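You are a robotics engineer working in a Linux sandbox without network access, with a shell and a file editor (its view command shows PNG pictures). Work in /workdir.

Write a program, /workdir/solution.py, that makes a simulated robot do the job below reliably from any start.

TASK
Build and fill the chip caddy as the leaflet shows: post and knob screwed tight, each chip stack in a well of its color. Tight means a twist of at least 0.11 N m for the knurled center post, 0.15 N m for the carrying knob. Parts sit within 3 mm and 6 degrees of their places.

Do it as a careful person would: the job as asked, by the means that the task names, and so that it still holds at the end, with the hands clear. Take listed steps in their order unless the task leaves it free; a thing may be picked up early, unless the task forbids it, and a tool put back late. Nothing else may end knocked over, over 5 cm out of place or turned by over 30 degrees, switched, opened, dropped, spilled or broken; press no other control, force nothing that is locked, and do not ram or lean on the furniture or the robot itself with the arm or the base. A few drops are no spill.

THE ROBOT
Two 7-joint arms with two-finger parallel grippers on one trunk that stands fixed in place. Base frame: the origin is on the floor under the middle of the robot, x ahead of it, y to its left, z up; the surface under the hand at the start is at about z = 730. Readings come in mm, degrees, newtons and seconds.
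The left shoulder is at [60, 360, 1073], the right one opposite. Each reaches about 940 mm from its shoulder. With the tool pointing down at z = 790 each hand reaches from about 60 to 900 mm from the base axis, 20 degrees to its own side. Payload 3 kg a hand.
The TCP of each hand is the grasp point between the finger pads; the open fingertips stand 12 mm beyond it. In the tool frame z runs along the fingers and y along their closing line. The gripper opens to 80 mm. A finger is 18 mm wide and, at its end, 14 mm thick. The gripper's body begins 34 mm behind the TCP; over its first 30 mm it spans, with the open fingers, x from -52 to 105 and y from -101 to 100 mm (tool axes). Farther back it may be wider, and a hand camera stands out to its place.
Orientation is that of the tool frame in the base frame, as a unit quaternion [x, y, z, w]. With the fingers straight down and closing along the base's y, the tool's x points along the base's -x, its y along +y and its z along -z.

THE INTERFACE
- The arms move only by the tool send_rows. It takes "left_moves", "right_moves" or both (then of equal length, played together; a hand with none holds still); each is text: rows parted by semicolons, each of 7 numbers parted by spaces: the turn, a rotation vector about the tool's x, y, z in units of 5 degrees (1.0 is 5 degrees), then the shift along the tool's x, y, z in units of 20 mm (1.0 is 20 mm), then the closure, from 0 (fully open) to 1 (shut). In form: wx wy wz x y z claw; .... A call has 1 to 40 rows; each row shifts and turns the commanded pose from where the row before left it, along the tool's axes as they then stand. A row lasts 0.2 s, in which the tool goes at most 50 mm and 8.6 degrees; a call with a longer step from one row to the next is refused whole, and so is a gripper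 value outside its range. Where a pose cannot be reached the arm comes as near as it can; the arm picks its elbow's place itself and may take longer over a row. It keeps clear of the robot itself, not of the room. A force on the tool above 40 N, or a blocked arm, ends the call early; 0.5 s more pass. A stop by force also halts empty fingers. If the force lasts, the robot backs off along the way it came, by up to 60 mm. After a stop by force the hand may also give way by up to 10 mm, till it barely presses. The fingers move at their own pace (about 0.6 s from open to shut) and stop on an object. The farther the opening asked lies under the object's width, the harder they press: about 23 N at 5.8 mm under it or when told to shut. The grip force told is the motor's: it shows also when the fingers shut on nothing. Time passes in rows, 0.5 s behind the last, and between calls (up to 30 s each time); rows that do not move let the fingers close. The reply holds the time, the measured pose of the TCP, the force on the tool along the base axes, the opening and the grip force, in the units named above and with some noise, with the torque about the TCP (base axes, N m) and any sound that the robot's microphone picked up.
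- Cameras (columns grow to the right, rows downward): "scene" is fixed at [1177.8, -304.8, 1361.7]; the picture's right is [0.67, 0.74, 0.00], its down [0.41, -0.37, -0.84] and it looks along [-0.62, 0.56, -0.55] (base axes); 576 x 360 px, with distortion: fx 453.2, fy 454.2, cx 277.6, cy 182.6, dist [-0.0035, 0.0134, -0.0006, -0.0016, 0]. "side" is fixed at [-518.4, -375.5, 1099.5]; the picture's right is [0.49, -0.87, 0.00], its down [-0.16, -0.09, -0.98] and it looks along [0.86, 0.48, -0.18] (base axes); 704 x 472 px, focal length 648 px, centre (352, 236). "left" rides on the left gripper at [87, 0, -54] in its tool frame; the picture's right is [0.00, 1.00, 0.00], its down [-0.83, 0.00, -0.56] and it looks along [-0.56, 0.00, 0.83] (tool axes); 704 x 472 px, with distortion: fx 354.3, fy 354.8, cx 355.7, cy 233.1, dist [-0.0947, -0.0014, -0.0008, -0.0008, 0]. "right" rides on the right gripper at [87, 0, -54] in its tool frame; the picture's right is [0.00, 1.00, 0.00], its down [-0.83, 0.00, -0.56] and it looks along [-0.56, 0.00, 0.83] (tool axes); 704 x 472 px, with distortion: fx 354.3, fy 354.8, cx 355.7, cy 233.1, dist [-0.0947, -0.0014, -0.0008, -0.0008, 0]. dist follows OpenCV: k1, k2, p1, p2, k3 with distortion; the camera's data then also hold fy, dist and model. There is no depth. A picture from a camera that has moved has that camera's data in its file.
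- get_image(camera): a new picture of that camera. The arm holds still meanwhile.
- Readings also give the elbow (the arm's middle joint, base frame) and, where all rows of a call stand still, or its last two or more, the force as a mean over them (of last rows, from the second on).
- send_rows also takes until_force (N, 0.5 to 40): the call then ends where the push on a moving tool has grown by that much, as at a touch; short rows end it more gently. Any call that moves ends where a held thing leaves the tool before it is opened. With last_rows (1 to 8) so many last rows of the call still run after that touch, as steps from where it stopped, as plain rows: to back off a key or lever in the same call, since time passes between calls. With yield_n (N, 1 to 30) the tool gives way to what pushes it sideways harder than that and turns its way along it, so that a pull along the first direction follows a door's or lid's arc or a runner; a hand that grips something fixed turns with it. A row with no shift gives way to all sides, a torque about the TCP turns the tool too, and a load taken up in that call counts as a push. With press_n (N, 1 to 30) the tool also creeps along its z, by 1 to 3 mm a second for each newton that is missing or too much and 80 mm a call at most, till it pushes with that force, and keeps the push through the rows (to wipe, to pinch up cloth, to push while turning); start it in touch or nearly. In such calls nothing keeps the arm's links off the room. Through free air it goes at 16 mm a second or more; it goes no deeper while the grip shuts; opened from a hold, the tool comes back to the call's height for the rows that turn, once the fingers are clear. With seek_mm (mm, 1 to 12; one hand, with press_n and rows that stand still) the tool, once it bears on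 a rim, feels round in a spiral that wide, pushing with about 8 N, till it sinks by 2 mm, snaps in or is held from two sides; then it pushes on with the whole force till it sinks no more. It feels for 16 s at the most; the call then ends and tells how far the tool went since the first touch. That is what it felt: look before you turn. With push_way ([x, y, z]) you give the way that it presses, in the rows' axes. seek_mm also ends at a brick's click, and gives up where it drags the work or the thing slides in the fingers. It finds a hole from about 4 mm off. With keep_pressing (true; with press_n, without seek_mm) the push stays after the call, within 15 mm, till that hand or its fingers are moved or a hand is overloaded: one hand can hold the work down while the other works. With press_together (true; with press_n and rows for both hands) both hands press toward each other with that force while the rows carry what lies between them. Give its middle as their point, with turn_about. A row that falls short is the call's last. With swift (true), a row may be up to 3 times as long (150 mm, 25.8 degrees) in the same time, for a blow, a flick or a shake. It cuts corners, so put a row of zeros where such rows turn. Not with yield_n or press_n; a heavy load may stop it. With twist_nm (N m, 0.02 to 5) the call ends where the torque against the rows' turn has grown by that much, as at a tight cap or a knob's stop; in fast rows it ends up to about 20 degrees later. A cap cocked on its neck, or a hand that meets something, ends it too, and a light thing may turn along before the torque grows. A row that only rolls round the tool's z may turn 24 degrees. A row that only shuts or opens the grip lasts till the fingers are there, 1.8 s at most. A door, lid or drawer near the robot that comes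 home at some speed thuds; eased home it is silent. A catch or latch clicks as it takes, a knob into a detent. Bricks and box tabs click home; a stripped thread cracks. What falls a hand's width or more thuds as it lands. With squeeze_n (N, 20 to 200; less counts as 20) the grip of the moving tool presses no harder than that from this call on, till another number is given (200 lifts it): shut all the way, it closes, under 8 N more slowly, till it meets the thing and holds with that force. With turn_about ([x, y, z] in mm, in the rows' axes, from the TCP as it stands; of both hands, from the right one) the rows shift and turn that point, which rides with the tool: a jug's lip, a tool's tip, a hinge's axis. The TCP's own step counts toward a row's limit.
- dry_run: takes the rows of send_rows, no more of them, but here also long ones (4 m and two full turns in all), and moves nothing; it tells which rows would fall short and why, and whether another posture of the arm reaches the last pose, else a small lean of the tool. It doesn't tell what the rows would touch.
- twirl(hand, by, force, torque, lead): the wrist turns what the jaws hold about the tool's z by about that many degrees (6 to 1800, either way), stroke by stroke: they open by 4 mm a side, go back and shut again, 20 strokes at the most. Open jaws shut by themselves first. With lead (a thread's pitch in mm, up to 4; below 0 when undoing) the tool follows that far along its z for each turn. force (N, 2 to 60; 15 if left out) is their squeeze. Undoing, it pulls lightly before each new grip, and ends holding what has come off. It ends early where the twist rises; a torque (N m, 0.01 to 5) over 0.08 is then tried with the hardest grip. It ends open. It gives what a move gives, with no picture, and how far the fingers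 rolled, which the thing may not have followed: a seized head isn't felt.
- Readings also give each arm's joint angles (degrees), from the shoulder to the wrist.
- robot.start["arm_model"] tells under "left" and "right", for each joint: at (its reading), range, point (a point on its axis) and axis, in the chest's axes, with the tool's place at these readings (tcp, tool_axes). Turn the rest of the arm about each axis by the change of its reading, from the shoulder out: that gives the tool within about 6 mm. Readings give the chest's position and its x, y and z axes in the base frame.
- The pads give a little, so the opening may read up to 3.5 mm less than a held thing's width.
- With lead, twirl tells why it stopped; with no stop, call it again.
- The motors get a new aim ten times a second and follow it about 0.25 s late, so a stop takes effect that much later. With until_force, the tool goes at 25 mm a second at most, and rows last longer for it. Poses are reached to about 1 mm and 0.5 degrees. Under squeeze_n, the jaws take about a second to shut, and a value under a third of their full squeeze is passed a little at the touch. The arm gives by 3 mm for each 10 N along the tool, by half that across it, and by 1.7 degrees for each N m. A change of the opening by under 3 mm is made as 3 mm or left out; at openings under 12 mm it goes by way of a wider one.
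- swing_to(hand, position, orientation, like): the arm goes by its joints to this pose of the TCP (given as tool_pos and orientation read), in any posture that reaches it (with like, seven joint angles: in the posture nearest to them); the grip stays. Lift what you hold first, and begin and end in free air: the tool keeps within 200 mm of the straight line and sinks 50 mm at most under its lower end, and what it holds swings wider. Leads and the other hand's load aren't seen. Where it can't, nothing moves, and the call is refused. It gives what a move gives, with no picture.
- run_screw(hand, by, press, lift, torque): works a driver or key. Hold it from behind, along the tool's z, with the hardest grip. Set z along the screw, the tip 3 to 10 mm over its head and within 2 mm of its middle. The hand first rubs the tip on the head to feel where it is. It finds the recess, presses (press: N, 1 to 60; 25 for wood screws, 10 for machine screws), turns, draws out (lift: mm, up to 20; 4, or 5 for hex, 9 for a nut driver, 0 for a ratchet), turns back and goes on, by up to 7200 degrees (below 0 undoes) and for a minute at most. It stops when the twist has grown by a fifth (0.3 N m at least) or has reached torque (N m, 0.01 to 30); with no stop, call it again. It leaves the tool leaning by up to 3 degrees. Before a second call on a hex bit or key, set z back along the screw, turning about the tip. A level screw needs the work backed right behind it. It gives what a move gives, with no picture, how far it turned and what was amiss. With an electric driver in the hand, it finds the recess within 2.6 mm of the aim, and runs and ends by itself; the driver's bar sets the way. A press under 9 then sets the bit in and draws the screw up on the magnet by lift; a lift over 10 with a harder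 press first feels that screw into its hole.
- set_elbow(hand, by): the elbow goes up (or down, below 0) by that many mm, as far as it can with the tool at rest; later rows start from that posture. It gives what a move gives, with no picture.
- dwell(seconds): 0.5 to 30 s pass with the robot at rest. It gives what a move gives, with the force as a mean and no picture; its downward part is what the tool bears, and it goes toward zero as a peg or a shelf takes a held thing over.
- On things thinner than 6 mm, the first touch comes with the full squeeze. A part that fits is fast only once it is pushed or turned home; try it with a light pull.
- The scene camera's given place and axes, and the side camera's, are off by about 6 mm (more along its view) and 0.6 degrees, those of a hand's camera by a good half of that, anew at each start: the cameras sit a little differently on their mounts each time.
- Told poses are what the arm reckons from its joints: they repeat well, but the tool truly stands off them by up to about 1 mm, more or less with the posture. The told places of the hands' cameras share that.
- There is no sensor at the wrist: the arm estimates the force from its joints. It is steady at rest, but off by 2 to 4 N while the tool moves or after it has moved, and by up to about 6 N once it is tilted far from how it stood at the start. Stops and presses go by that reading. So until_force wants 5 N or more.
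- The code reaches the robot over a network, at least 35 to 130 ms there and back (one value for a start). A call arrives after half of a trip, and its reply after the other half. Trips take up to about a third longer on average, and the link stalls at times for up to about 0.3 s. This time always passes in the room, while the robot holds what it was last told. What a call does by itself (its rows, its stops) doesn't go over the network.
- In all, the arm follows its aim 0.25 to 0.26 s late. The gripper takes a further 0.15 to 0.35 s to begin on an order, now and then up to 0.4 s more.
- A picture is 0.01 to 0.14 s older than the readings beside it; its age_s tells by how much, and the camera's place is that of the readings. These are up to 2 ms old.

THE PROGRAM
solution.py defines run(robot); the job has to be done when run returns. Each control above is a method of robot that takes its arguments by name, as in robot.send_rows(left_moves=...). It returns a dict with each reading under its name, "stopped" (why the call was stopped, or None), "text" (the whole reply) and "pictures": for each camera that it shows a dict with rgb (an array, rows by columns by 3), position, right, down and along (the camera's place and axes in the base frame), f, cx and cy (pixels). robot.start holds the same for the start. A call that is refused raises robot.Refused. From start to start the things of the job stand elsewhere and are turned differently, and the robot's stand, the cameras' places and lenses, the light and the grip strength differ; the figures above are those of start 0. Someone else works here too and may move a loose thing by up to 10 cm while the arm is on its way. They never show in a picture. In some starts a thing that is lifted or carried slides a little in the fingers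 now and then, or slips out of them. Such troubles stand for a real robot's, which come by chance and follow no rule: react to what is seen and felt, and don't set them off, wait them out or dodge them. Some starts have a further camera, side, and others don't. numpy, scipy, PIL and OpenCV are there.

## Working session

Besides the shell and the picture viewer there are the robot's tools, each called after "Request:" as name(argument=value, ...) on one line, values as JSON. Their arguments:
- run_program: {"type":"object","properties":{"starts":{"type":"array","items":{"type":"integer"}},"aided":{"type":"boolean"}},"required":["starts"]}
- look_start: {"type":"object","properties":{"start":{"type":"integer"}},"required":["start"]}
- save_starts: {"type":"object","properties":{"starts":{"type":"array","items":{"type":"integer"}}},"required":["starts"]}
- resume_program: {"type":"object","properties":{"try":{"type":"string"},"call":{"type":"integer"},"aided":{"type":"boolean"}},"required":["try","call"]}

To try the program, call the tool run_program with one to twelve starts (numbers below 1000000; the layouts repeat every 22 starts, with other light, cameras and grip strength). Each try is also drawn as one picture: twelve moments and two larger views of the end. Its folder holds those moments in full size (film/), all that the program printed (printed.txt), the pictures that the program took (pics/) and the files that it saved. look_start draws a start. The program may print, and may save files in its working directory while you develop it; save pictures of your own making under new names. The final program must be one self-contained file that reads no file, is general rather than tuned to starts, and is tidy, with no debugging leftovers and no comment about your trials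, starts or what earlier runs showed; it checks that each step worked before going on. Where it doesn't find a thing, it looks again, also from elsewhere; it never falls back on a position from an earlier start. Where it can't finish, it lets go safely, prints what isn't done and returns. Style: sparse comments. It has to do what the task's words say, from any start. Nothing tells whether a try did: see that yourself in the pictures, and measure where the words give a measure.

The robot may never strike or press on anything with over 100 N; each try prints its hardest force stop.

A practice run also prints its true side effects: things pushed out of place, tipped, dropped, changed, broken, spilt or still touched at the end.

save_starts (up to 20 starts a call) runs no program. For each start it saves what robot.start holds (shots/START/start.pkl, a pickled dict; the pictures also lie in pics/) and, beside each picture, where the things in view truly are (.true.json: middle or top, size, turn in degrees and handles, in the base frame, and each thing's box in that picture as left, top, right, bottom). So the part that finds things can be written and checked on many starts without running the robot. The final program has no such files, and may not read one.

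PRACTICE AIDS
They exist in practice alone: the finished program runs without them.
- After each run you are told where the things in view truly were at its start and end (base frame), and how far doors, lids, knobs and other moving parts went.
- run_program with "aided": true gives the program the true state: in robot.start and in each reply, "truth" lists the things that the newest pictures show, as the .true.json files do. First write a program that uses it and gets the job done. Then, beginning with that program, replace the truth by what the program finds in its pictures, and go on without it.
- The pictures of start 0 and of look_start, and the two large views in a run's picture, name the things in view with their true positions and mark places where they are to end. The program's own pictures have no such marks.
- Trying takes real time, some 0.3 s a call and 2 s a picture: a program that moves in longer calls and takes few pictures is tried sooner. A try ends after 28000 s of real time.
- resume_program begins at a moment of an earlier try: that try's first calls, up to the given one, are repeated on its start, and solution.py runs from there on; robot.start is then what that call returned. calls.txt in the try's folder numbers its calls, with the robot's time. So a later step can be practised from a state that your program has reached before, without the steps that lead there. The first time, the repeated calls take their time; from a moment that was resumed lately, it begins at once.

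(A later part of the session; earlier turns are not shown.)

```bash
cd /workdir; cat src/65_moves.py
```

```text
# ---------------------------------------------------------------- planning

GAPE, RELEASE = 10, 6  # how much wider than a part the fingers are before they take it, and after they let go
HOVER = 70  # from how far above a part the hand looks at it

# For each shape: the heights at which the pads may hold it, how far past its axis they may reach instead of all the
# way, the height of its balance point, and a cost per mm from there.
GRIPS = {STACK: ((42, 54, 64, 70, 76), (8,), 41.5, 0.03), DECK: ((45, 58, 68, 75, 80), (7.5,), 44.5, 0.015),
         PILLAR: ((25, 30, 34, 37), (6, 4.5), 25.5, 0), POST: ((12, 18, 25, 29, 33.8, 47, 58), (10, 8, 4.5), 20, 0.04),
         KNOB: ((27, 51, 53.5), (9, 5), 35, 0), PLATE: ((16.5,), (), 3, 0)}

# Ways to hold a part: the tool's poses in its frame, the widths held, how much wider the fingers come, and the costs.
Grasps = namedtuple("Grasps", "poses widths gapes costs")


def one_grasp(place, width):
    return Grasps(place[None], np.array([width]), np.array([GAPE]), np.zeros(1))


@lru_cache
def grasps_of(shape, fine):
    heights, bites, balance, weight = GRIPS[shape]
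    flat = shape is DECK
    leans = (12, 25, 38, 45, 52, 58, 64, 70, 76, 82, 90, 100, 115, 135) if fine else (15, 30, 45, 60, 75, 90)
    leans = [0] if shape is PLATE else [0, *leans, *np.negative(leans)]
    sides = (0, 90) if flat else range(0, 180, 15) if shape is PLATE else (0,)
    found = []
    for side, lean, height in itertools.product(sides, leans, heights):
        sine, cosine = np.abs([np.sin(np.radians(lean)), np.cos(np.radians(lean))])
        solid = next(solid for solid in shape.solids if solid[2] < height < solid[3])
        width = 2 * solid[5 if flat and side == 0 else 4]
        axis = np.outer(np.arange(solid[2], solid[3], 0.25), UP)
        deepest = PAD * (sine + cosine)
        for bite in [deepest] + [bite for bite in bites if bite < deepest - 1 and abs(lean) > 35]:
            pads = pose(turn(Y, lean) @ DOWN, ((deepest - bite) * np.sign(lean), 0, height))
            tool = pose(turn(UP, side)) @ pads @ pose(p=-PAD_MIDDLE * UP)
            touching = 0.25 * np.sum(np.abs(carry(inverse(pads), axis)).max(1) < PAD)
            if touching > 8 and shape.distance(carry(tool, np.r_[HAND, finger_points(width + 2)])).min() > 0.5:
                cost = (4 * ramp(touching, 16, 8) ** 2 + (flat and side == 0) + weight * abs(height - balance) * (0.2 + sine)
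                        + (bite < deepest) * (3 * ramp(bite, 11, 6) ** 2 + 3 * ramp(bite, 6, 4.5)))
                found += [(tool, width, GAPE, cost), (tool, width, GAPE / 2, cost + 4)][:1 + (fine and abs(lean) > 70)]
    return Grasps(*map(np.array, zip(*found)))


class Access:
    """For each grasp of a part at a place, the best tool pose and posture of each arm, and their cost."""

    def __init__(self, part, room, arms, picking, grasps, step=7.5, whim=None, among=True):
        self.part, self.grasps = part, grasps
        frame, spins = part.place, np.arange(0.0, 360, 180 if part.shape in (DECK, PLATE) else step)
        if len(spins) > 2 and part.tilt > 2:
            frame = pose(along(frame[:3, 2], UP), frame[:3, 3])
        frames = frame @ pose(turn(UP, spins))
        if picking and part.reversible:
            frames = np.concatenate([frames, frames @ part.shape.reversal])
        tools = frames[None] @ grasps.poses[:, None]
        tilt = angle(tools[..., :3, 2], -UP)
        roll = np.abs(angle(tools[..., :3, 1], UP) - 90)
        cost = np.where((tilt < 92) & (roll < 24) & np.reshape(among, (-1, 1)),
                        (0.5 if picking else 1) * (tilt / 45) ** 2 + roll / 8, np.inf)
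        if whim:
            cost += whim(cost.shape)
        own = np.zeros(room.terrain.SIZE, np.float32)
        if picking:
            room.terrain.stamp(own, part.body)
        openings = grasps.widths + (grasps.gapes if picking else RELEASE)
        for opening in np.unique(openings):
            chosen = np.argwhere(np.isfinite(cost) & (openings == opening)[:, None])
            for some in np.array_split(chosen, len(chosen) // 300 + 1):
                cost[tuple(some.T)] += room.crowding(tools[tuple(some.T)], opening, own)

        # Poses that differ by only a few mm share one look at the arm's posture.
        chosen = np.isfinite(cost)
        keys = np.c_[tools[chosen][:, :3, :2].reshape(-1, 6) * 50, tools[chosen][:, :3, 3] / 12].round()
        _, first, alike = np.unique(keys, axis=0, return_index=True, return_inverse=True)
        distinct, self.ways = tools[chosen][first], {}
        for arm in arms:
            joints, total = np.zeros(cost.shape + (7,)), cost.copy()
            found, strain = arm.postures(distinct, room, step=10)

            # Close to the shoulder the hand may be unable to rise.
            cramped = np.flatnonzero(np.isfinite(strain) & ((found[:, 3] > 135) | (found[:, 5] < 0)))
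            higher, _ = arm.postures(moved(distinct[cramped], (HOVER + 20) * UP), room, found[cramped], 10)
            strain[cramped[np.abs(higher - found[cramped]).max(1) > 50]] = np.inf
            joints[chosen] = found[alike]
            total[chosen] += strain[alike] + 0.35 * (arm.side == "right")
            best = np.arange(len(cost)), total.argmin(1)
            self.ways[arm] = total[best], tools[best], joints[best]
        self.costs = np.min([way[0] for way in self.ways.values()], 0) + grasps.costs
        self.cost = self.costs.min()


class Transfer:
    """The best way to take a part from one place and put it at another with one arm."""

    def __init__(self, source, target):
        self.part, self.target, self.cost = source.part, target.part, np.inf
        poses, widths, gapes, costs = source.grasps
        for arm, (picking, picks, pick_joints) in source.ways.items():
            putting, puts, put_joints = target.ways[arm]
            total = picking + putting + costs
            k = total.argmin()
            if total[k] < self.cost:
                self.cost, self.arm, self.grasp, self.width, self.gape = total[k], arm, poses[k], widths[k], gapes[k]
                self.pick, self.pick_joints, self.put, self.put_joints = picks[k], pick_joints[k], puts[k], put_joints[k]


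def cheapest(transfers):
    return min(transfers, key=lambda transfer: transfer.cost, default=None)


class Planner:
    """Chooses the next move: a part to its seat, or to a spot where it is easier to take, or out of the way."""

    EASY, DETOUR, HARD = 7.0, 3.0, 19.0

    def __init__(self, terrain, parts, arms, setbacks):
        self.terrain, self.parts, self.arms = terrain, parts, arms
        self.room = lru_cache(4)(lambda *gone: Room(terrain, [part for part in parts if part not in gone]))
        random = np.random.default_rng(setbacks)
        self.whim = (lambda shape: random.random(shape) * min(setbacks, 4)) if setbacks else None

    def access(self, part, picking, fine, gone, among=True):
        return Access(part, self.room(*gone), self.arms, picking, grasps_of(part.shape, fine),
                      7.5 if fine and (picking or part.seat is not None) else 15, self.whim, among)

    def source(self, part, fine, *gone):
        return self.access(part, True, fine, (part, *gone))

    def shift(self, source, rest, fine):
        """The cheapest transfer to a free spot."""
        transfer = Transfer(source, self.access(rest, False, fine, (source.part,), np.isfinite(source.costs)))
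        transfer.cost += self.risk(rest)
        return transfer

    def risk(self, rest):
        """The cost of the chance that a part topples, or rolls off the table."""
        if rest.shape is DECK or rest.tilt < 45:
            return 1.5 * (rest.shape is PILLAR)
        way = rest.centre + np.outer(np.arange(-70, 71, 7), unit(np.cross(rest.place[:3, 2], UP)))
        return 1 + 4 * np.any(~self.terrain.firm[self.terrain.cells(way)])

    def spots(self, part, count, spared=None):
        """Points of bare ground within easy reach, with as much space around them as there is."""
        terrain = self.terrain
        points = grid(*(np.arange(*ends, 12.0) for ends in TABLE.T), [0])
        points[:, 2] = terrain.level[terrain.cells(points)]
        tall = cv2.distanceTransform((terrain.fixed < terrain.level + 40).astype(np.uint8), cv2.DIST_L2, 5)
        space = tall[terrain.cells(points)] * terrain.CELL - 30
        for other in self.parts:
            if other is not part:
                radius = np.hypot(*(other.body - other.centre)[:, :2].T).max() + (90 if other is spared else 0)
                space = np.minimum(space, np.hypot(*(points - other.centre)[:, :2].T) - radius)
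        reach = np.min([np.hypot(*(points - arm.linkage.shoulder)[:, :2].T) + 60 * (arm.side == "right")
                        for arm in self.arms], 0)
        bare = terrain.room[terrain.cells(points)] - part.shape.radius
        merit = (np.minimum(space, 90) + np.minimum(bare, 30) - ((reach - 520) / 35) ** 2
                 + 20 * (points[:, 2] > points[:, 2].min()))
        merit[(bare < 8) | (space < part.shape.radius + 25) | (reach > 780)] = -np.inf
        while count and np.isfinite(merit.max()):
            spot = points[merit.argmax()]
            merit[np.linalg.norm(points - spot, axis=1) < 60] = -np.inf
            count -= 1
            yield spot

    def rests(self, part, lying, count, spared=None):
        """The part as it would stand, or lie, at a few free spots."""
        headings = range(0, 180 if part.reversible else 360, 45) if lying or part.shape is DECK else (0,)
        for spot, heading in itertools.product(self.spots(part, count, spared), headings):
            rest = Part(part.name, pose(turn(UP, heading) @ turn(X, lying * (80 if part.shape is KNOB else 90))))
            rest.place = moved(rest.place, spot - (*rest.centre[:2], rest.lowest))
            if np.ptp(self.terrain.level[self.terrain.cells(rest.body)]) < 1:
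                yield rest

    def placing(self, arm, targets):
        """For the part as the arm holds it: the first of the targets that it can go to, the tool's pose and joints."""
        part = arm.load
        standing, lying = (self.rests(part, lying, 5) for lying in (False, True))
        for target in itertools.chain(targets, standing, sorted(lying, key=self.risk)):
            (cost,), (tool,), (joints,) = Access(target, self.room(part), [arm], False,
                                                 one_grasp(arm.grasp, arm.opening)).ways[arm]
            if np.isfinite(cost):
                return target, tool, joints
        raise Trouble(f"there is no place to put the {part.name}")

    def aside(self, source, fine, spared=None):
        """The cheapest transfer of a part to any free spot."""
        for lying in (False, True) if np.isfinite(source.cost) else ():
            best = cheapest(self.shift(source, rest, fine) for rest in self.rests(source.part, lying, 4, spared))
            if best and np.isfinite(best.cost):
                return best
        return None

    def detour(self, source, targets, fine, limit):
        """The first move of the cheapest way to a seat by way of free spots, and the cost of the whole way."""
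        part, best, stands = source.part, None, []
        for rest in self.rests(part, False, 4):
            plain = self.source(rest, False, part)
            onward = min(Transfer(plain, target(False)).cost for target in targets) + self.risk(rest) + self.DETOUR
            if onward + source.cost < limit:
                stands.append((self.access(rest, False, fine, (part,)), onward))
        for stand, onward in stands:
            first = Transfer(source, stand)
            if first.cost + onward < limit:
                best, limit = first, first.cost + onward
        ends = stands + [(target(fine), 0) for target in targets]
        for rest in self.rests(part, True, 4) if fine and part.tilt > 45 and ends else ():
            if source.cost + self.risk(rest) + 2 * self.DETOUR < limit:
                first = self.shift(source, rest, fine)
                if first.cost + 2 * self.DETOUR < limit:
                    again = self.source(rest, fine, part)
                    cost = first.cost + self.DETOUR + min(Transfer(again, end).cost + onward for end, onward in ends)
                    if cost < limit:
                        best, limit = first, cost
        return best, limit

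    def clearing(self, part, depth=2):
        """A transfer that takes one of the part's neighbours out of the hand's way."""
        near = sorted((other for other in self.parts if other is not part and other.shape.size < 100
                       and other.seat is None and np.linalg.norm(other.centre - part.centre) < 190),
                      key=lambda other: -np.linalg.norm(other.centre - part.centre))
        limit = self.source(part, True, *near).cost + 3
        if not np.isfinite(limit):
            return None
        for other in near:
            rest = [gone for gone in near if gone is not other]
            if self.source(part, True, *rest).cost < limit:
                near = rest
        for fine in (False, True):
            best = cheapest(filter(None, (self.aside(self.source(other, fine), fine, part) for other in near)))
            if best:
                return best
        return cheapest(filter(None, (self.clearing(other, depth - 1) for other in near if depth)))

    def next_move(self, parts, seats):
        """The next transfer toward filling the seats with the parts."""
        best, least = None, np.inf
        gone = parts if len(parts) == 1 else ()
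        targets = [lru_cache(partial(self.access, seat, False, gone=gone)) for seat in seats]
        for fine in (False, True):
            sources = [self.source(part, fine) for part in parts]
            table = [[Transfer(source, target(fine)) if source.part.name == seat.name else None
                      for seat, target in zip(seats, targets)] for source in sources]
            pairs = linear_sum_assignment([[min(t.cost, 20) if t else 99 for t in row] for row in table])
            direct = cheapest(filter(None, (table[i][j] for i, j in zip(*pairs))))
            if direct.cost < least:
                best, least = direct, direct.cost
            for source in sorted(sources, key=lambda source: source.cost):
                if least > self.EASY and source.cost + self.DETOUR + 2 < least:
                    own = [target for seat, target in zip(seats, targets) if seat.name == source.part.name]
                    first, least = self.detour(source, own, fine, least)
                    best = first or best
            if least < self.EASY:
                break
        if least > self.HARD:
            best = cheapest(filter(None, map(self.clearing, parts))) or best
        if best is None:
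            raise Trouble(f"there is no way to bring the {parts[0].name} to its place")
        return best
```

```bash
cd /workdir; cat src/70_job.py
```

```text
# ---------------------------------------------------------------- the job

def seats_of(name, height, places=((0, 0, 0),)):
    return [(name, pose(p=at + height * UP)) for at in places]


def wells_of(*colours):
    return [(f"{colour} stack", pose(p=at - WELL_DEPTH * UP)) for colour, at in WELLS if colour in colours]


# The steps of the leaflet: the parts of each, with their poses on the base.
STEPS = [seats_of("post", 0), seats_of("pillar", -SOCKET_DEPTH, SOCKETS), seats_of("plate", PLATE_LEVEL),
         seats_of("deck", -POCKET_DEPTH, POCKETS), wells_of("red", "white"), wells_of("blue", "green"),
         seats_of("knob", PLATE_LEVEL + PLATE.high)]

# How far above its seat a part first meets the caddy, and below what height it has gone in.
ENTRIES = {POST: (13, 9.5), PILLAR: (7, 3.2), PLATE: (34, 3.5), DECK: (50, 3.5), STACK: (50, 3.5), KNOB: (12, 9.9)}

# For the screwed parts: the twist in N m, with a margin over what counts as tight, how far above their seats they
# rest on their threads, and at what height and width they are held to be turned.
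Screw = namedtuple("Screw", "twist rise height width")
SCREWS = {POST: Screw(0.16, 6, 38, 23.4), KNOB: Screw(0.2, 8, 53.5, 37.4)}

PARKS = {"left": (330, 360, 1290), "right": (380, -450, 1100)}


class Job:
    def __init__(self, robot):
        readings = dict(robot.start)
        self.left, self.right = self.arms = [Arm(robot, side, readings) for side in ("left", "right")]
        self.parts, self.tight, self.bumps = [], [], np.zeros((0, 3))
        self.terrain = self.ground = None
        self.setbacks = self.surveys = 0

    @property
    def base(self):
        return self.parts[0]

    @property
    def planner(self):
        return Planner(self.terrain, self.parts, self.arms, self.setbacks)

    def vacancies(self, step):
        return [Part(name, self.base.place @ seat, seat) for name, seat in step
                if not any(part.seat is seat for part in self.parts)]

    def slack(self, step):
        """The parts of this step that are on their threads but not yet tight."""
        return [part for part in self.parts for _, seat in step
                if part.seat is seat and part.shape in SCREWS and part not in self.tight]

    # ------------------------------------------------------------ getting about

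    def travel(self, arm, goal, joints=None):
        """Brings the hand to a pose in free air: straight up, over everything, and straight down."""
        room = self.terrain and Room(self.terrain, [part for part in self.parts if part is not arm.load])
        if joints is None:
            (joints,), (cost,) = arm.postures(goal[None], room)
            if not np.isfinite(cost):
                raise Trouble(f"the {arm.side} hand cannot reach that pose")
        if not room and arm.swing(goal, joints):
            return
        for attempt in range(4 if room else 0):
            route = Router(arm, room, self.ground, attempt).route(goal, joints)
            if route:
                if route[0].tool[2, 3] > arm.pose[2, 3] + 2:
                    arm.go(route[0].tool)
                if all(arm.swing(*stop) for stop in route[1:]):
                    return arm.go(goal, step=20) if route[-1].tool[2, 3] > goal[2, 3] + 1 else None
        raise Trouble(f"there is no clear way for the {arm.side} hand")

    def park(self, arm):
        goal = pose(DOWN, PARKS[arm.side])
        if apart(arm.pose, goal)[0] > 10:
            self.travel(arm, goal)

    def make_room_for(self, arm):
        self.park(self.right if arm is self.left else self.left)

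    # ------------------------------------------------------------ looking

    def pictures(self, arm, stations):
        """Pictures from those of the stations (eye, target, heading) that the arm can get to."""
        views = []
        for station in stations:
            try:
                self.travel(arm, arm.aimed(*station))
            except Trouble:
                continue
            views.append(arm.picture())
        return views

    def glances(self, arm, point, count):
        """Pictures of a point from above, from sides as far apart as the arm allows."""
        outward = unit((point - arm.linkage.shoulder) * (1, 1, 0))
        turns = turn(UP, np.arange(0.0, 360, 30)) @ DOWN
        R = np.concatenate([turn(np.cross(outward, UP), lean) @ turns for lean in (0, 25)])
        tools = pose(R, point - 125 * R[:, :, 2])
        room = Room(self.terrain, self.parts)
        joints, cost = arm.postures(tools, room)
        cost[room.gap(carry(tools, np.concatenate([HAND, finger_points(80)])), 16) < 15] = np.inf
        eyes, views = (tools @ arm.camera)[:, :3, 3], []
        while len(views) < count and np.isfinite(cost.min()):
            k = cost.argmin()
            self.travel(arm, tools[k], joints[k])
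            views.append(arm.picture())
            cost += 4 * ramp(np.linalg.norm(eyes - eyes[k], axis=1), 140, 0)
        return views

    def survey(self):
        """Looks over the whole table and brings the places of all parts up to date."""
        left, right = self.arms
        shift = np.array([(0, 0, 0), (25, -30, -25), (-20, -15, -10)][self.surveys % 3])
        self.surveys += 1
        rows = ((310, (330, 200, 70)), (480, (-20, 100, 220, 340)), (640, (330, 210, 90)))
        self.make_room_for(left)
        left.open_to(80)
        views = self.pictures(left, [(shift + (x, y, 1140), (x + 110, y, 740), X) for x, ys in rows for y in ys]
                              + [(shift + (880, y, 1130), (820, y, 740), -X) for y in (130, 240, 350)])
        self.find_caddy(views)
        centre = self.base.place[:3, 3]
        views += self.pictures(left, [(centre + eye, centre, heading) for eye, heading in (
            ((0, 20, 280), -Y), ((0, 0, 280), X), ((-150, 0, 230), X), ((-40, -150, 230), Y + 0.3 * X))])
        self.calibrate(left, views)

        self.make_room_for(right)
        right.open_to(80)
        more = self.pictures(right, [(centre + eye, centre, heading) for eye, heading in (
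            ((-80, -80, 260), X), ((-150, -60, 230), X), ((-40, -170, 230), Y + 0.3 * X))]
            + [(shift + (x, -130, 1080), (x + 110, -50, 740), X) for x in (500, 660)]
            + [(shift + (870, y, 1080), (810, y + 60, 740), -X) for y in (-130, -20)])
        self.calibrate(right, more)
        self.take_stock(views + more)
        self.terrain = Terrain(views + more, self.ground, self.parts)
        self.terrain.stamp(self.terrain.fixed, self.bumps)

    def find_caddy(self, views):
        """Finds the base, wherever it stands now."""
        if self.parts and self.track_caddy(views, 4):
            return
        level = self.base.place[2, 3] if self.parts else TABLE_HEIGHT + MAT + BASE_HEIGHT
        self.parts = self.parts or [Part("base", np.eye(4), np.eye(4))]
        guide = self.guide
        rough = spot_base(views, level) if guide is self.base else spot_plate(views, level + PLATE_LEVEL)
        if guide.place[:3, 0] @ rough[:3, 0] < 0:
            rough = rough @ pose(turn(UP, 180))
        place, _ = fit(guide.shape, rough, views, [10, 10, 3, 0.01, 0.01, 5], reaches=(8, 5, 3))
        self.set_caddy(place)
        if self.ground and not self.track_caddy(views, 3):
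            raise Trouble("the base was not found")

    def calibrate(self, arm, views):
        """Learns from the base's outline how a camera sits on its hand, and from its wells the camera's white."""
        if arm.white is None:
            doubt = 5 if arm is self.left else 1
            place, quality = fit(BASE, self.base.place, views, [doubt, doubt, doubt / 2, 0.01, 0.01, doubt / 3],
                                 reaches=(6, 4, 3, 2, 1.2, 1, 1), arm=arm)
            if quality < 0.4:
                arm.mount = np.eye(4)
                raise Trouble("the base was not found")
            arm.white = white_of(views, place)
            for view in views:
                view.mask_fingers()
            if arm is self.left:
                self.base.place, self.ground = place, place[2, 3] - BASE_HEIGHT - MAT

    @property
    def guide(self):
        """The part that shows best where the caddy stands."""
        return next((part for part in self.parts if part.shape is PLATE and part.seat is not None), self.base)

    def set_caddy(self, place):
        """Moves the base and all that is on it, so that the guide is at this place."""
        change = place @ np.linalg.inv(self.guide.place)
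        for part in self.parts:
            if part.seat is not None:
                part.place = change @ part.place

    def track_caddy(self, views, doubt):
        """Follows small shifts of the caddy; tells whether it was seen."""
        guide = self.guide
        others = [part for part in self.parts if part is not guide and part is not self.base]
        reaches = [r for r in (12, 9, 6, 4, 2.5) if r <= 1.5 * doubt] + [1.5, 1, 1]
        place, guide.quality = fit(guide.shape, guide.place, views, [doubt, doubt, 0.5, 0.01, 0.01, doubt / 1.5],
                                   others, reaches)
        if guide.quality > 0.4:
            self.set_caddy(place)
        return guide.quality > 0.4

    def is_there(self, part, views, doubt):
        """Fits the part anew, if the views show it near its place."""
        before = part.place
        refine(part, views, self.parts, self.ground, doubt)
        if is_shown(part, views, self.parts):
            return True
        part.place = before
        return False

    def is_seated(self, seat, views):
        """Whether the views show a part of the right kind in this seat."""
        home = self.base.place @ seat.seat
        others = [part for part in self.parts if part.seat is not seat.seat and not part.overlaps(seat)]
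        rise = SCREWS[seat.shape].rise if seat.shape in SCREWS and seat not in self.tight else 0
        seat.place, seat.quality = fit(seat.shape, moved(home, 0.7 * rise * UP), views, [1.5, 1.5, 3, 1.5, 1.5, 1.5],
                                       others, (4, 2.5, 1.5, 1, 1))
        off = seat.centre - carry(home, seat.shape.middle[None])[0]
        return (is_shown(seat, views, others) and seat.offset(home)[1] < 5
                and np.hypot(*off[:2]) < 2.6 and off[2] < rise + (5 if seat.shape in (STACK, DECK) else 2.9))

    def take_stock(self, views):
        """Keeps the parts that are still where they were, and looks for the others."""
        for part in self.parts[1:]:
            if part.seat is None:
                there = self.is_there(part, views, 3)
            else:
                there = self.guide is not self.base and part.shape in (POST, PILLAR, PLATE) or self.is_seated(part, views)
            if not there:
                self.parts.remove(part)
        for step in STEPS:
            self.parts += [seat for seat in self.vacancies(step) if self.missing(seat.name) and self.is_seated(seat, views)]
            if self.vacancies(step):
                break
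        if self.missing("plate"):
            plate = Part("plate", spot_plate(views, self.ground + MAT))
            if self.is_there(plate, views, 4):
                self.parts.append(plate)
        for least in (0.56, 0.5, 0.45):
            names = [name for name in KINDS if self.missing(name) and name != "plate"]
            if names:
                finder = Finder(views, TABLE, self.ground, self.parts, names)
                for name in names:
                    finder.find(name, self.missing(name), least)
        for part in self.parts:
            if part.seat is None:
                refine(part, views, self.parts, self.ground, 1.5)

    def missing(self, name):
        return KINDS[name][2] - sum(part.name == name for part in self.parts)

    def check_surroundings(self, view):
        """Makes sure that the loose parts which the view shows well have not been moved."""
        for part in self.parts:
            if (part.seat is None and part is not view.arm.load and np.linalg.norm(part.centre - view.eye) < 320
                    and sightings(part, [view], self.parts)[0] > 0.7 and colouring(part, [view], self.parts) < 0.15
                    and fit(part.shape, part.place, [view], [1.5] * 6, set(self.parts) - {part})[1] < 0.5):
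                raise Trouble(f"the {part.name} is no longer where it was")

    def track_load(self, view):
        """Finds how the held part sits between the fingers."""
        arm, part = view.arm, view.arm.load
        part.place = view.tool @ inverse(arm.grasp)
        refine_held(part, view, [other for other in self.parts if other is not part])
        arm.grasp = inverse(part.place) @ view.tool

    # ------------------------------------------------------------ handling

    def reach_for(self, arm, part, tool, joints, opening):
        """Puts the open fingers around a part; tells the tool's pose there, or None if the part has shifted."""
        self.make_room_for(arm)
        self.travel(arm, moved(tool, HOVER * UP), joints)
        arm.open_to(80)
        view, before = arm.picture(), part.place
        if not self.is_there(part, [view], 2.5) and not self.is_there(part, self.glances(arm, part.centre, 3), 5):
            raise Trouble(f"the {part.name} is no longer where it was")
        self.check_surroundings(view)
        if np.any(part.offset(before) > (5, 7)):
            return None
        tool = part.place @ inverse(before) @ tool
        if np.any(apart(arm.pose, view.tool) > 3):
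            self.travel(arm, moved(tool, HOVER * UP), joints)
        arm.claw = 1 - opening / 80
        arm.go(moved(tool, HOVER * UP))
        arm.open_to(opening)
        if not arm.feel(moved(tool, -UP), 3.5):
            tips = carry(arm.pose, finger_points(opening))
            self.bumps = np.r_[self.bumps, tips[tips[:, 2] < min(tips[:, 2].min() + 2, self.ground + 25)]]
            raise Trouble(f"the hand met something on its way to the {part.name}")
        return tool

    def take(self, transfer):
        """Picks up the part; tells whether it did."""
        arm, part = transfer.arm, transfer.part
        tool = self.reach_for(arm, part, transfer.pick, transfer.pick_joints, transfer.width + transfer.gape)
        if tool is None:
            return False
        arm.open_to(0)
        if abs(arm.opening - transfer.width) > 4:
            arm.open_to(transfer.width + transfer.gape)
            raise Trouble(f"the fingers did not get hold of the {part.name}")
        arm.load, arm.grasp = part, transfer.grasp @ inverse(tool) @ arm.pose
        arm.go(moved(arm.pose, 35 * UP), step=10)
        self.track_load(arm.picture())
        return True

    def tool_for(self, arm, target):
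        """The tool's pose, near its present one, that has the held part at the target."""
        now, goal = arm.pose @ inverse(arm.grasp), target.place
        spin = angle_about(goal[:3, 2], goal[:3, 0], now[:3, 0])
        return goal @ pose(turn(UP, 180 * round(spin / 180) if target.shape in (DECK, PLATE) else spin)) @ arm.grasp

    def put(self, arm, target, tool=None, joints=None):
        """Puts the held part in a seat or on a free spot, or, if it now sits too badly for that, on another spot."""
        part = arm.load
        for _ in range(4):
            if tool is None:
                target, tool, joints = self.planner.placing(arm, [target] if target else [])
            entry, inside = ENTRIES[part.shape] if target.seat is not None else (0, 3)
            self.travel(arm, moved(tool, (entry + 20) * UP), joints)
            view, planned = arm.picture(), tool
            self.track_load(view)
            if target.seat is not None:
                if not self.track_caddy([view], 1.5) and not self.track_caddy([view], 8):
                    raise Trouble("the caddy is no longer where it was")
                target.place = self.base.place @ target.seat
            self.check_surroundings(view)
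            tool = self.tool_for(arm, target)
            if np.any(apart(tool, planned) > (7, 5)):
                tool = None
            elif self.lower(arm, tool, entry, inside, target.seat is not None):
                break
        else:
            raise Trouble(f"the {part.name} did not go into its place")
        arm.open_to(arm.opening + RELEASE)
        arm.go(moved(arm.pose, HOVER * UP), step=15)
        arm.open_to(80)
        self.confirm(arm, part, target)

    def lower(self, arm, tool, entry, inside, searching):
        """Lowers the held part till it bears; on a rim, tries a little to each side. Tells whether it went in."""
        arm.go(moved(tool, (entry + 4) * UP), within=0.9)
        for offset in np.concatenate([np.zeros((1, 3)), 0.8 * circle(6), 1.6 * circle(8, 15)])[:15 if searching else 1]:
            if offset.any():
                arm.go(moved(tool, offset + (arm.pose[2, 3] - tool[2, 3] + 2) * UP), within=0.9)
            if arm.feel(moved(tool, offset - 4 * UP), 4 + inside, gently=60):
                return True
        arm.go(moved(arm.pose, (tool[2, 3] + entry + 20 - arm.pose[2, 3]) * UP), step=10)
        return False

    def confirm(self, arm, part, target):
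        """Makes sure that a part that was let go is where it should be."""
        part.seat = target.seat
        for look in (lambda: [arm.picture()], lambda: self.glances(arm, part.centre, 3)):
            views = look()
            if target.seat is None:
                if self.is_there(part, views, 4):
                    return
            elif self.track_caddy(views, 2) and self.is_seated(part, views):
                return
        raise Trouble(f"the {part.name} did not stay where it was put")

    def tighten(self, part):
        """Screws down a part that sits on its thread."""
        least, _, height, width = SCREWS[part.shape]
        grasps = one_grasp(pose(DOWN, (0, 0, height + PAD_MIDDLE)), width)
        room = Room(self.terrain, [other for other in self.parts if other is not part])
        ways = Access(part, room, self.arms, True, grasps).ways
        arm = min(ways, key=lambda arm: ways[arm][0][0])
        (cost,), (tool,), (joints,) = ways[arm]
        if not np.isfinite(cost):
            raise Trouble(f"there is no room to turn the {part.name}")
        tool = self.reach_for(arm, part, tool, joints, width + GAPE)
        if tool is None:
            return
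        tool = pose(along(-UP, tool[:3, 0]), tool[:3, 3])
        if part.shape is POST:
            # The palm has to clear the post's shaft, or it would turn the post back between strokes.
            arm.feel(moved(tool, -11 * UP), 0)
            tool[2, 3] = arm.pose[2, 3] + 2.5
        twist = arm.screw(tool, least)
        arm.go(moved(arm.pose, HOVER * UP), step=15)
        arm.open_to(80)
        if twist < least:
            raise Trouble(f"the {part.name} did not get tight")
        self.tight.append(part)
        views = self.glances(arm, part.centre, 3)
        if not (self.track_caddy(views, 6) and self.is_seated(part, views)):
            self.tight.remove(part)
            raise Trouble(f"the {part.name} is not down on its seat")
        print(f"The {part.name} is tight at {twist:.2f} N m.")

    # ------------------------------------------------------------ the steps

    def advance(self, step):
        """Makes one move toward finishing a step."""
        seats = self.vacancies(step)
        if not seats:
            return self.tighten(self.slack(step)[0])
        parts = [part for part in self.parts if part.seat is None and any(part.name == seat.name for seat in seats)]
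        if not parts:
            raise Trouble(f"the {seats[0].name} was not found")
        transfer = self.planner.next_move(parts, seats)
        if self.take(transfer):
            self.put(transfer.arm, transfer.target, transfer.put, transfer.put_joints)

    def withdraw(self, arm):
        """Puts down what the hand holds, lets go, and lifts the hand clear."""
        if arm.load:
            try:
                self.put(arm, None)
            except Trouble:
                pass
        if arm.load:
            arm.feel(moved(arm.pose, (self.ground - arm.pose[2, 3]) * UP), 0)
        if arm.pose[2, 3] < (self.ground or 0) + 200:
            arm.open_to(min(arm.opening + RELEASE, 80))
            arm.move(moved(arm.pose, min(self.ground + 200 - arm.pose[2, 3], 90) * UP), 15)
        arm.open_to(80)

    def unfinished(self):
        return [step for step in STEPS if not self.parts or self.vacancies(step) or self.slack(step)]

    def build(self):
        """Works through the steps; after a setback it looks over the table anew."""
        informed, moves = self.terrain is not None, 0
        while self.setbacks < 12 and moves < 70:
            try:
                if not informed:
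                    self.survey()
                    informed = True
                if not self.unfinished():
                    return
                moves += 1
                self.advance(self.unfinished()[0])
            except Trouble as trouble:
                print(f"Setback: {trouble}.")
                informed = False
                self.setbacks += 1
                for arm in self.arms:
                    self.withdraw(arm)

    def finish(self):
        self.build()
        for arm in self.arms:
            self.park(arm)
        for step in self.unfinished():
            print("Not done:", ", ".join(name for name, _ in step))


def run(robot):
    Job(robot).finish()
```

```bash
cd /workdir; cat src/40_arm.py src/50_find.py
```

```text
# ---------------------------------------------------------------- arm control

# The joints are kept between these angles: the elbow stays bent and the wrist does not flip over.
EASY_JOINTS = np.array([[-140, -180, -140, 20, -140, -8, -360], [140, 180, 140, 168, 140, 180, 360]])


class Arm:
    """One arm with its gripper and camera; the readings are shared by both arms."""

    def __init__(self, robot, side, readings):
        self.robot, self.side, self.readings = robot, side, readings
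        chest = pose(np.array(readings["chest axes"]).T, readings["chest position"])
        self.linkage = Linkage(readings["arm_model"][side], chest)
        self.camera = inverse(self.pose) @ camera_pose(readings["pictures"][side])
        self.mount, self.white = np.eye(4), None
        self.claw, self.load, self.grasp = 0.0, None, None

    def reading(self, name):
        return self.readings[f"{self.side}_{name}"]

    @property
    def pose(self):
        return pose(Rotation.from_quat(self.reading("orientation")).as_matrix(), self.reading("tool_pos"))

    @property
    def joints(self):
        return np.array(self.reading("joint angles"))

    @property
    def opening(self):
        return self.reading("grip_width")

    def postures(self, tools, room=None, near=None, step=4.0):
        """For each tool pose the best joint angles, and what they cost."""
        linkage = self.linkage
        joints, which = linkage.postures(tools, step)
        spare = np.minimum(joints - linkage.low, linkage.high - joints)
        margin = 7 if near is None else 2
        usable = ((spare > margin) & (joints > EASY_JOINTS[0] + margin) & (joints < EASY_JOINTS[1] - margin)).all(1)
        joints, which, spare = joints[usable], which[usable], spare[usable]
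        links = linkage.forward(joints)[1]
        elbow = (links[:, 0] - linkage.shoulder) * (1, np.sign(linkage.shoulder[1]), 1)
        change = np.abs(joints - np.broadcast_to(self.joints if near is None else near, (len(tools), 7))[which]).max(1)
        cost = (np.sum(ramp(spare, 35, 7) ** 2, 1) * 1.5 + ramp(joints[:, 3], 68, 27) ** 3 * 6
                + ramp(joints[:, 5], 25, 0) + ramp(joints[:, 3], 148, 162) * 2 + ramp(elbow[:, 2], 260, -60) * 2
                + ramp(elbow[:, 1], 40, 200) * 2 + ramp(elbow[:, 1], -160, -300) * 2
                + change / (300 if near is None else 12))
        if room:
            cost[room.gap(links, 44) < (62 if near is None else 52)] = np.inf
        order = np.lexsort((cost, which))
        reached, first = np.unique(which[order], return_index=True)
        best, costs = np.zeros((len(tools), 7)), np.full(len(tools), np.inf)
        best[reached], costs[reached] = joints[order[first]], cost[order[first]]
        return best, costs

    def call(self, control, **arguments):
        try:
            reply = getattr(self.robot, control)(**arguments)
        except self.robot.Refused as reason:
            raise Refusal(f"{control} was refused: {reason}")
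        self.readings.update(reply)
        if self.load:
            self.load.place = self.pose @ inverse(self.grasp)
            if self.opening < 3 or self.reading("grip_force") < 3:
                name, self.load = self.load.name, None
                raise Trouble(f"the {name} slipped out of the hand")
        return reply.get("stopped")

    def send(self, rows, **options):
        """Plays the rows; tells why they were stopped, if they were."""
        for first in range(0, len(rows), 40):
            text = ";".join(" ".join(f"{v:.5f}" for v in (*row, self.claw)) for row in rows[first:first + 40])
            stopped = self.call("send_rows", **{f"{self.side}_moves": text}, **options)
            if stopped:
                return stopped
        return None

    def move(self, goal, step=30.0, gently=0.0, **options):
        """Goes straight to the goal, over the last so many mm in short rows."""
        start = self.pose
        distance, swing = apart(start, goal)
        slow = min(gently / max(distance, 1e-6), 1)
        shares = np.unique(np.r_[span(0, 1 - slow, 1 / max(distance / step, swing / 6, 1)),
                                 span(1 - slow, 1, 1 / max(distance / 1.6, swing / 6, 1))])
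        path = between(start, goal, shares)
        steps = inverse(path[:-1]) @ path[1:]
        return self.send(np.c_[rotation_vector(steps[:, :3, :3]) / 5, steps[:, :3, 3] / 20], **options)

    def go(self, goal, within=4.0, step=30.0):
        """Goes through free air to the goal, and makes up for what the joints lag behind."""
        for _ in range(2):
            stopped = self.move(goal, step)
            if stopped or apart(self.pose, goal)[0] < within:
                break
        if stopped or np.any(apart(self.pose, goal) > (4, 3)):
            raise Trouble(f"the {self.side} hand did not get where it was sent")

    def feel(self, goal, enough, step=5.0, gently=12.0):
        """Goes toward the goal till it bears on something; tells whether it got within so many mm of it."""
        short = np.inf
        for _ in range(4):
            self.move(goal, step, gently, until_force=6)
            before, short = short, apart(self.pose, goal)[0]
            if short < enough or before - short < 1:
                break
        return short < enough

    def hold(self, rows=1, **options):
        return self.send(np.zeros((rows, 6)), **options)

    def open_to(self, width, **options):
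        self.claw, self.load = float(np.clip(1 - width / 80, 0, 1)), None
        if abs(self.opening - width) > 1:
            self.hold(**options)

    def roll(self, by, step, spare=35, **options):
        """Turns about the tool's axis, as far as that keeps the wrist so many degrees from its end."""
        linkage = self.linkage
        end = linkage.high if by * linkage.axis[6] @ linkage.home[:3, 2] > 0 else linkage.low
        size = np.clip(abs(end[6] - self.joints[6]) - spare, 0, abs(by))
        count = int(size / step) + 1
        return self.send(np.tile((0, 0, np.sign(by) * size / count / 5, 0, 0, 0), (count, 1)), **options)

    def screw(self, tool, least):
        """Turns what stands between the fingers, stroke by stroke, till it bears a twist; tells that twist."""
        width = self.opening
        for _ in range(24):
            self.go(tool, within=1)
            self.roll(-250, 23)
            # A light grip slips before the thread comes to harm; the push keeps the base from turning along.
            self.open_to(0, squeeze_n=22)
            seated = self.roll(240, 15.1, press_n=8, twist_nm=0.15)
            if seated:
                self.roll(20, 2.1, 12, press_n=10)
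            tool, twist = moved(self.pose, 0.4 * UP), self.reading("torque")[2]
            self.open_to(width, squeeze_n=200)
            twist -= self.reading("torque")[2]
            self.send(np.array([(0, 0, 0, 0, 0, -3.2 / 20)]))
            if seated and twist > least:
                return twist
        return 0.0

    def swing(self, goal, joints):
        """Goes by the joints; tells whether the robot found a way."""
        try:
            stopped = self.call("swing_to", hand=self.side, position=goal[:3, 3].tolist(), like=joints.tolist(),
                                orientation=Rotation.from_matrix(goal[:3, :3]).as_quat().tolist())
        except Refusal:
            return False
        if stopped:
            raise Trouble(f"the {self.side} arm was stopped on its way")
        return True

    def picture(self):
        self.call("get_image", camera=self.side)
        return View(self.readings["pictures"][self.side], self)

    def aimed(self, eye, target, heading):
        """The tool pose that puts the camera at the eye, with the fingers toward the heading."""
        R = along(np.subtract(target, eye), np.cross(heading, np.subtract(target, eye)))
        return pose(R, eye) @ inverse(self.camera)
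# ---------------------------------------------------------------- finding the parts

def plane(xs, ys, z):
    return grid(xs, ys, [z]).reshape(len(xs), len(ys), 3)


def share_of(views, points, materials, known=()):
    """In what share of the views each point looks like each material, where no known part may hide it."""
    total = np.zeros((len(materials),) + points.shape[:-1], np.float32)
    count = total + 0.4
    for view in views:
        pixels = view.project(points).astype(np.float32)
        free = view.open.copy()
        for part in known:
            cv2.fillConvexPoly(free, view.hull(carry(part.place, part.shape.edges[:, :3])), 0)
        for k, material in enumerate(materials):
            shown = view.materials[material] * view.open
            total[k] += sample(shown, pixels)
            count[k] += sample(np.maximum(shown, free), pixels)
    return total / count, count


def spot_base(views, z):
    """A rough pose of the base, from the ring of colours in its wells."""
    xs, ys = (np.arange(*ends, 3.0) for ends in TABLE.T)
    total, count = 0, 0.3
    for view in views:
        pixels = view.project(plane(xs, ys, z - 4))
        light, seen = np.log(sample(view.smooth, pixels) + 10), sample(view.open, pixels)[..., None]
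        total, count = total + seen * (light - light.mean(-1, keepdims=True)), count + seen
    tints = dict(zip(("red", "green", "blue"), cv2.split(cv2.blur(total / count, (8, 8)))))
    best = (-np.inf, None)
    for R in turn(UP, np.arange(-90, 90, 4.0)):
        shown = [np.roll(tints[colour], -np.rint(R @ at / 3).astype(int)[:2], (0, 1))
                 for colour, at in WELLS if colour != "white"]
        merit = np.minimum(shown, 0.45).mean(0) + np.min(shown, 0)
        i, j = np.unravel_index(merit.argmax(), merit.shape)
        if merit[i, j] > best[0]:
            best = merit[i, j], pose(R, (xs[i], ys[j], z))
    return best[1]


def spot_plate(views, z):
    """A rough pose of the guide plate, from its black face and the holes in it."""
    xs, ys = (np.arange(*ends, 3.0) for ends in TABLE.T)
    black = share_of(views, plane(xs, ys, z + 4), ["black"])[0][0]
    near = grid(np.arange(-120, 121, 3), np.arange(-120, 121, 3), [2])
    best = (-np.inf, None)
    for R in turn(UP, np.arange(-90, 90, 3.0)):
        solid = np.isfinite(PLATE.hit(1e5 * UP, near @ R - 1e5 * UP))
        rest = ~solid & (np.hypot(*near[:, :2].T) < 120)
        merit = cv2.filter2D(black, -1, (solid / solid.sum() - rest / rest.sum()).reshape(81, 81))
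        i, j = np.unravel_index(merit.argmax(), merit.shape)
        if merit[i, j] > best[0]:
            best = merit[i, j], pose(R, (xs[i], ys[j], z))
    return best[1]


def white_of(views, base):
    """The colour that a camera gives to the base's white wells."""
    floors = [at + 7 * circle(8) - WELL_DEPTH * UP for colour, at in WELLS if colour == "white"]
    pixels = [view.project(carry(base, np.concatenate(floors))) for view in views]
    return np.median(np.concatenate([sample(view.smooth, p)[sample(view.open, p) > 0.99]
                                     for view, p in zip(views, pixels)]), 0)


def colouring(part, views, others):
    """What share of the part's place shows the part's materials."""
    shown, others = [], [other for other in others if other is not part]
    for solid, material in zip(part.shape.solids, part.materials):
        core = solid - np.r_[0, 0, -1, 1, 1.5, 1.5 * (solid[5] > 0)]
        points = carry(part.place, filling(core, 2 * part.shape.step))
        for view in views:
            seen = unhidden(view, points, others, part.shape.size)
            shown.append(sample(view.materials[material], view.project(points))[seen])
    return np.concatenate(shown).sum() / (sum(map(len, shown)) + 20)


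def is_shown(part, views, others):
    """Whether the part's last fit is borne out, by its outline alone or with its colours."""
    return part.quality > 0.72 or part.quality > 0.42 and part.quality * colouring(part, views, others) > 0.2


def sightings(part, views, others):
    """What share of the part each view shows."""
    points, others = carry(part.place, part.shape.edges[::5, :3]), [other for other in others if other is not part]
    return np.array([unhidden(view, points, others, part.shape.size).mean() for view in views])


def refine(part, views, others, ground, doubt):
    """Fits a resting part anew to the nearest views that show it."""
    others = [other for other in others if other is not part]
    worth = sightings(part, views, others) / [np.linalg.norm(view.eye - part.centre) for view in views]
    views = [views[k] for k in np.argsort(worth)[::-1][:10] if worth[k] > 0]
    swing = doubt * 60 / part.shape.size
    reaches = [r for r in (9, 6, 4, 4, 2.5, 2.5) if r <= 1.5 * doubt] + [1.5, 1, 1]
    part.place, part.quality = fit(part.shape, part.place, views, [doubt] * 3 + [swing] * 3, others, reaches)

    # What stands is plumb and has its foot on the mat or the table; a frame may hide a deck's foot.
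    part.put_upright()
    level = ground + MAT * (part.lowest > ground + MAT / 2)
    if part.tilt < 4 and abs(part.place[2, 3] - level) < (12 if part.name == "deck" else 3):
        plumb = pose(along(UP, part.place[:3, 0]), (*part.centre[:2], level))
        part.place, part.quality = fit(part.shape, plumb, views, [doubt, doubt, 0.05, 0.01, 0.01, swing], others,
                                       (2.5, 1.5, 1))
    elif -3 < part.lowest - level < 1.5:
        if abs(part.tilt - 90) < 2.5 and part.shape is not KNOB:
            R = along(part.place[:3, 2] * (1, 1, 0), part.place[:3, 0])
            part.place = pose(R, part.centre - R @ part.shape.middle)
        part.place = moved(part.place, (level - part.lowest) * UP)


def refine_held(part, view, others):
    """Fits a held part anew. It may have slid down or swung about the pads, but only a good share of outline proves it."""
    closing = view.tool[:3, 1]
    pads = pose(along(closing, UP), carry(view.tool, PAD_MIDDLE * UP[None])[0])

    def trial(slide, swing, spread, reaches):
        start = pads @ pose(turn(UP, swing), -slide * X) @ inverse(pads) @ part.place
        place, quality = fit(part.shape, start, [view], spread, others, reaches, pads)
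        outline = carry(place, part.shape.outline(carry(inverse(place), view.eye[None])[0])[0])
        pixels = view.project(outline)[unhidden(view, outline, others, part.shape.size)]
        return (quality - 0.5) * len(np.unique(pixels // 8, axis=0)), quality, place

    best = trial(0, 0, [1.5, 0.4, 0.4, 0.5, 0.5, 0.7], (2.5, 1.5, 1, 0.7))
    if best[1] < 0.9:
        slipped = max((trial(slide, swing, [4, 0.5, 0.4, 0.5, 0.5, 3], (6, 4, 2.5, 1.5, 1, 0.7))
                       for slide, swing in itertools.product((2, 9, 17), (0, -14, 14))), key=lambda found: found[0])
        if slipped[0] > max(best[0], 0) + 4:
            best = slipped
    evidence, part.quality, place = best
    if evidence > 2:
        part.place = place


class Finder:
    """Looks for small parts in a box of space, by the materials that the views agree on."""

    CELL = 3.5

    def __init__(self, views, box, ground, known, names):
        self.views, self.ground, self.known = views, ground, known
        axes = [np.arange(*ends, self.CELL) for ends in (*box.T, (ground - 4, ground + 118))]
        self.points = grid(*axes).reshape(*map(len, axes), 3).astype(np.float32)
        self.materials = sorted({material for name in names for material in KINDS[name][1]})
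        tall = [part for part in known if part.shape.size < 100]
        shares = share_of(views, self.points.reshape(len(axes[0]), -1, 3), self.materials, tall)[0]
        self.votes = shares.reshape(-1, *self.points.shape[:3]) ** 2
        self.random = np.random.default_rng(len(views) + len(known))
        for part in known:
            self.clear(part)

    def cells(self, points):
        index = np.rint((points - self.points[0, 0, 0]) / self.CELL).astype(int)
        return tuple(np.moveaxis(np.clip(index, 0, np.array(self.points.shape[:3]) - 1), -1, 0))

    def clear(self, part):
        box = tuple(slice(a, b + 1) for a, b in self.cells(part.centre + np.outer((-1, 1), [part.shape.size + 8] * 3)))
        points = self.points[box]
        self.votes[(slice(None), *box)] *= part.distance(points.reshape(-1, 3)).reshape(points.shape[:3]) > 2.5

    def seeds(self, name, count):
        shape, materials, _ = KINDS[name]
        field = gaussian_filter(self.votes[self.materials.index(materials[0])], shape.solids[0, 4] / 2 / self.CELL)
        field = field[:, :, self.points[0, 0, :, 2] < self.ground + 30 + shape.high / 2].max(2)
        for _ in range(count):
            i, j = np.unravel_index(field.argmax(), field.shape)
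            if field[i, j] < 0.06:
                return
            yield self.points[i, j, 0]
            cv2.circle(field, (int(j), int(i)), int((shape.radius + 10) / self.CELL), 0, -1)

    def guess(self, name, seed):
        """The resting pose near the seed that best fills the votes and leaves few around it."""
        shape, materials, _ = KINDS[name]
        random = self.random
        probes = random.uniform(-1, 1, (6000, 3)) * (np.array([shape.radius, shape.radius, shape.high / 2]) + 8)
        gaps = shape.distance(probes + shape.middle)
        inner, outer = np.flatnonzero(gaps.min(1) < -1.5)[:70], np.flatnonzero(np.abs(gaps.min(1) - 6) < 2)[:70]
        chosen = np.r_[inner, outer]
        layers = np.array([self.materials.index(m) for m in materials])[gaps[chosen].argmin(1)]
        weights = np.r_[np.full(len(inner), 1 / len(inner)), np.full(len(outer), -0.8 / len(outer))]
        corners = shape.edges[::4, :3] - shape.middle

        # Heading, tilt, x, y, and how far above the table the part's lowest point is.
        count = 900
        trials = np.c_[random.uniform(0, 360, count), random.choice([0, 0, 0, 20, 45, 70, 90, 90, 90, 100], count),
                       seed[:2] + random.normal(0, shape.size / 3.5, (count, 2)),
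                       random.choice([0, MAT, MAT, MAT + 5, MAT + BASE_HEIGHT], count)]
        for scatter in (1, 0.7, 0.5, 0.35, 0.25, 0):
            R = turn(UP, trials[:, 0]) @ turn(X, trials[:, 1])
            centres = np.c_[trials[:, 2:4], self.ground + np.clip(trials[:, 4], 0, 36) - (R[:, 2] @ corners.T).min(1)]
            merit = self.votes[(layers, *self.cells(carry(pose(R, centres), probes[chosen])))] @ weights
            merit -= 0.004 * np.maximum(trials[:, 4] - MAT, 0)
            order = np.argsort(-merit)[:30]
            trials = np.repeat(trials[order], 12, 0)
            trials += scatter * random.normal(0, (14, 10, 5, 5, 3), trials.shape) * (random.random(trials.shape) < 0.6)
        best = order[0]
        return merit[best], pose(R[best], centres[best] - R[best] @ shape.middle)

    def find(self, name, count, least):
        """Adds the best few parts of this name to the known ones, if their outlines agree well enough."""
        guesses = sorted((self.guess(name, seed) for seed in self.seeds(name, 3 * count + 8)), key=lambda g: -g[0])
        tried, fitted = [], []
        for merit, place in guesses:
            part = Part(name, place)
            if merit < 0.08 or len(fitted) >= count and len(tried) >= count + 2:
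                break
            if any(np.linalg.norm(part.centre - c) < 6 for c in tried) or any(part.overlaps(f[1]) for f in fitted):
                continue
            tried.append(part.centre)
            refine(part, self.views, self.known, self.ground, 4)
            if 0.3 < part.quality < 0.6:
                refine(part, self.views, self.known, self.ground, 4)
            merit = (part.quality * colouring(part, self.views, self.known)
                     * ramp(sightings(part, self.views, self.known).sum(), 1, 3))
            if part.quality > least and merit > 0.5 * least and part.lowest > self.ground - 5:
                fitted.append((merit, part))
        for _, part in sorted(fitted, key=lambda f: -f[0]):
            if count and not any(part.overlaps(other) for other in self.known):
                self.known.append(part)
                self.clear(part)
                count -= 1
```

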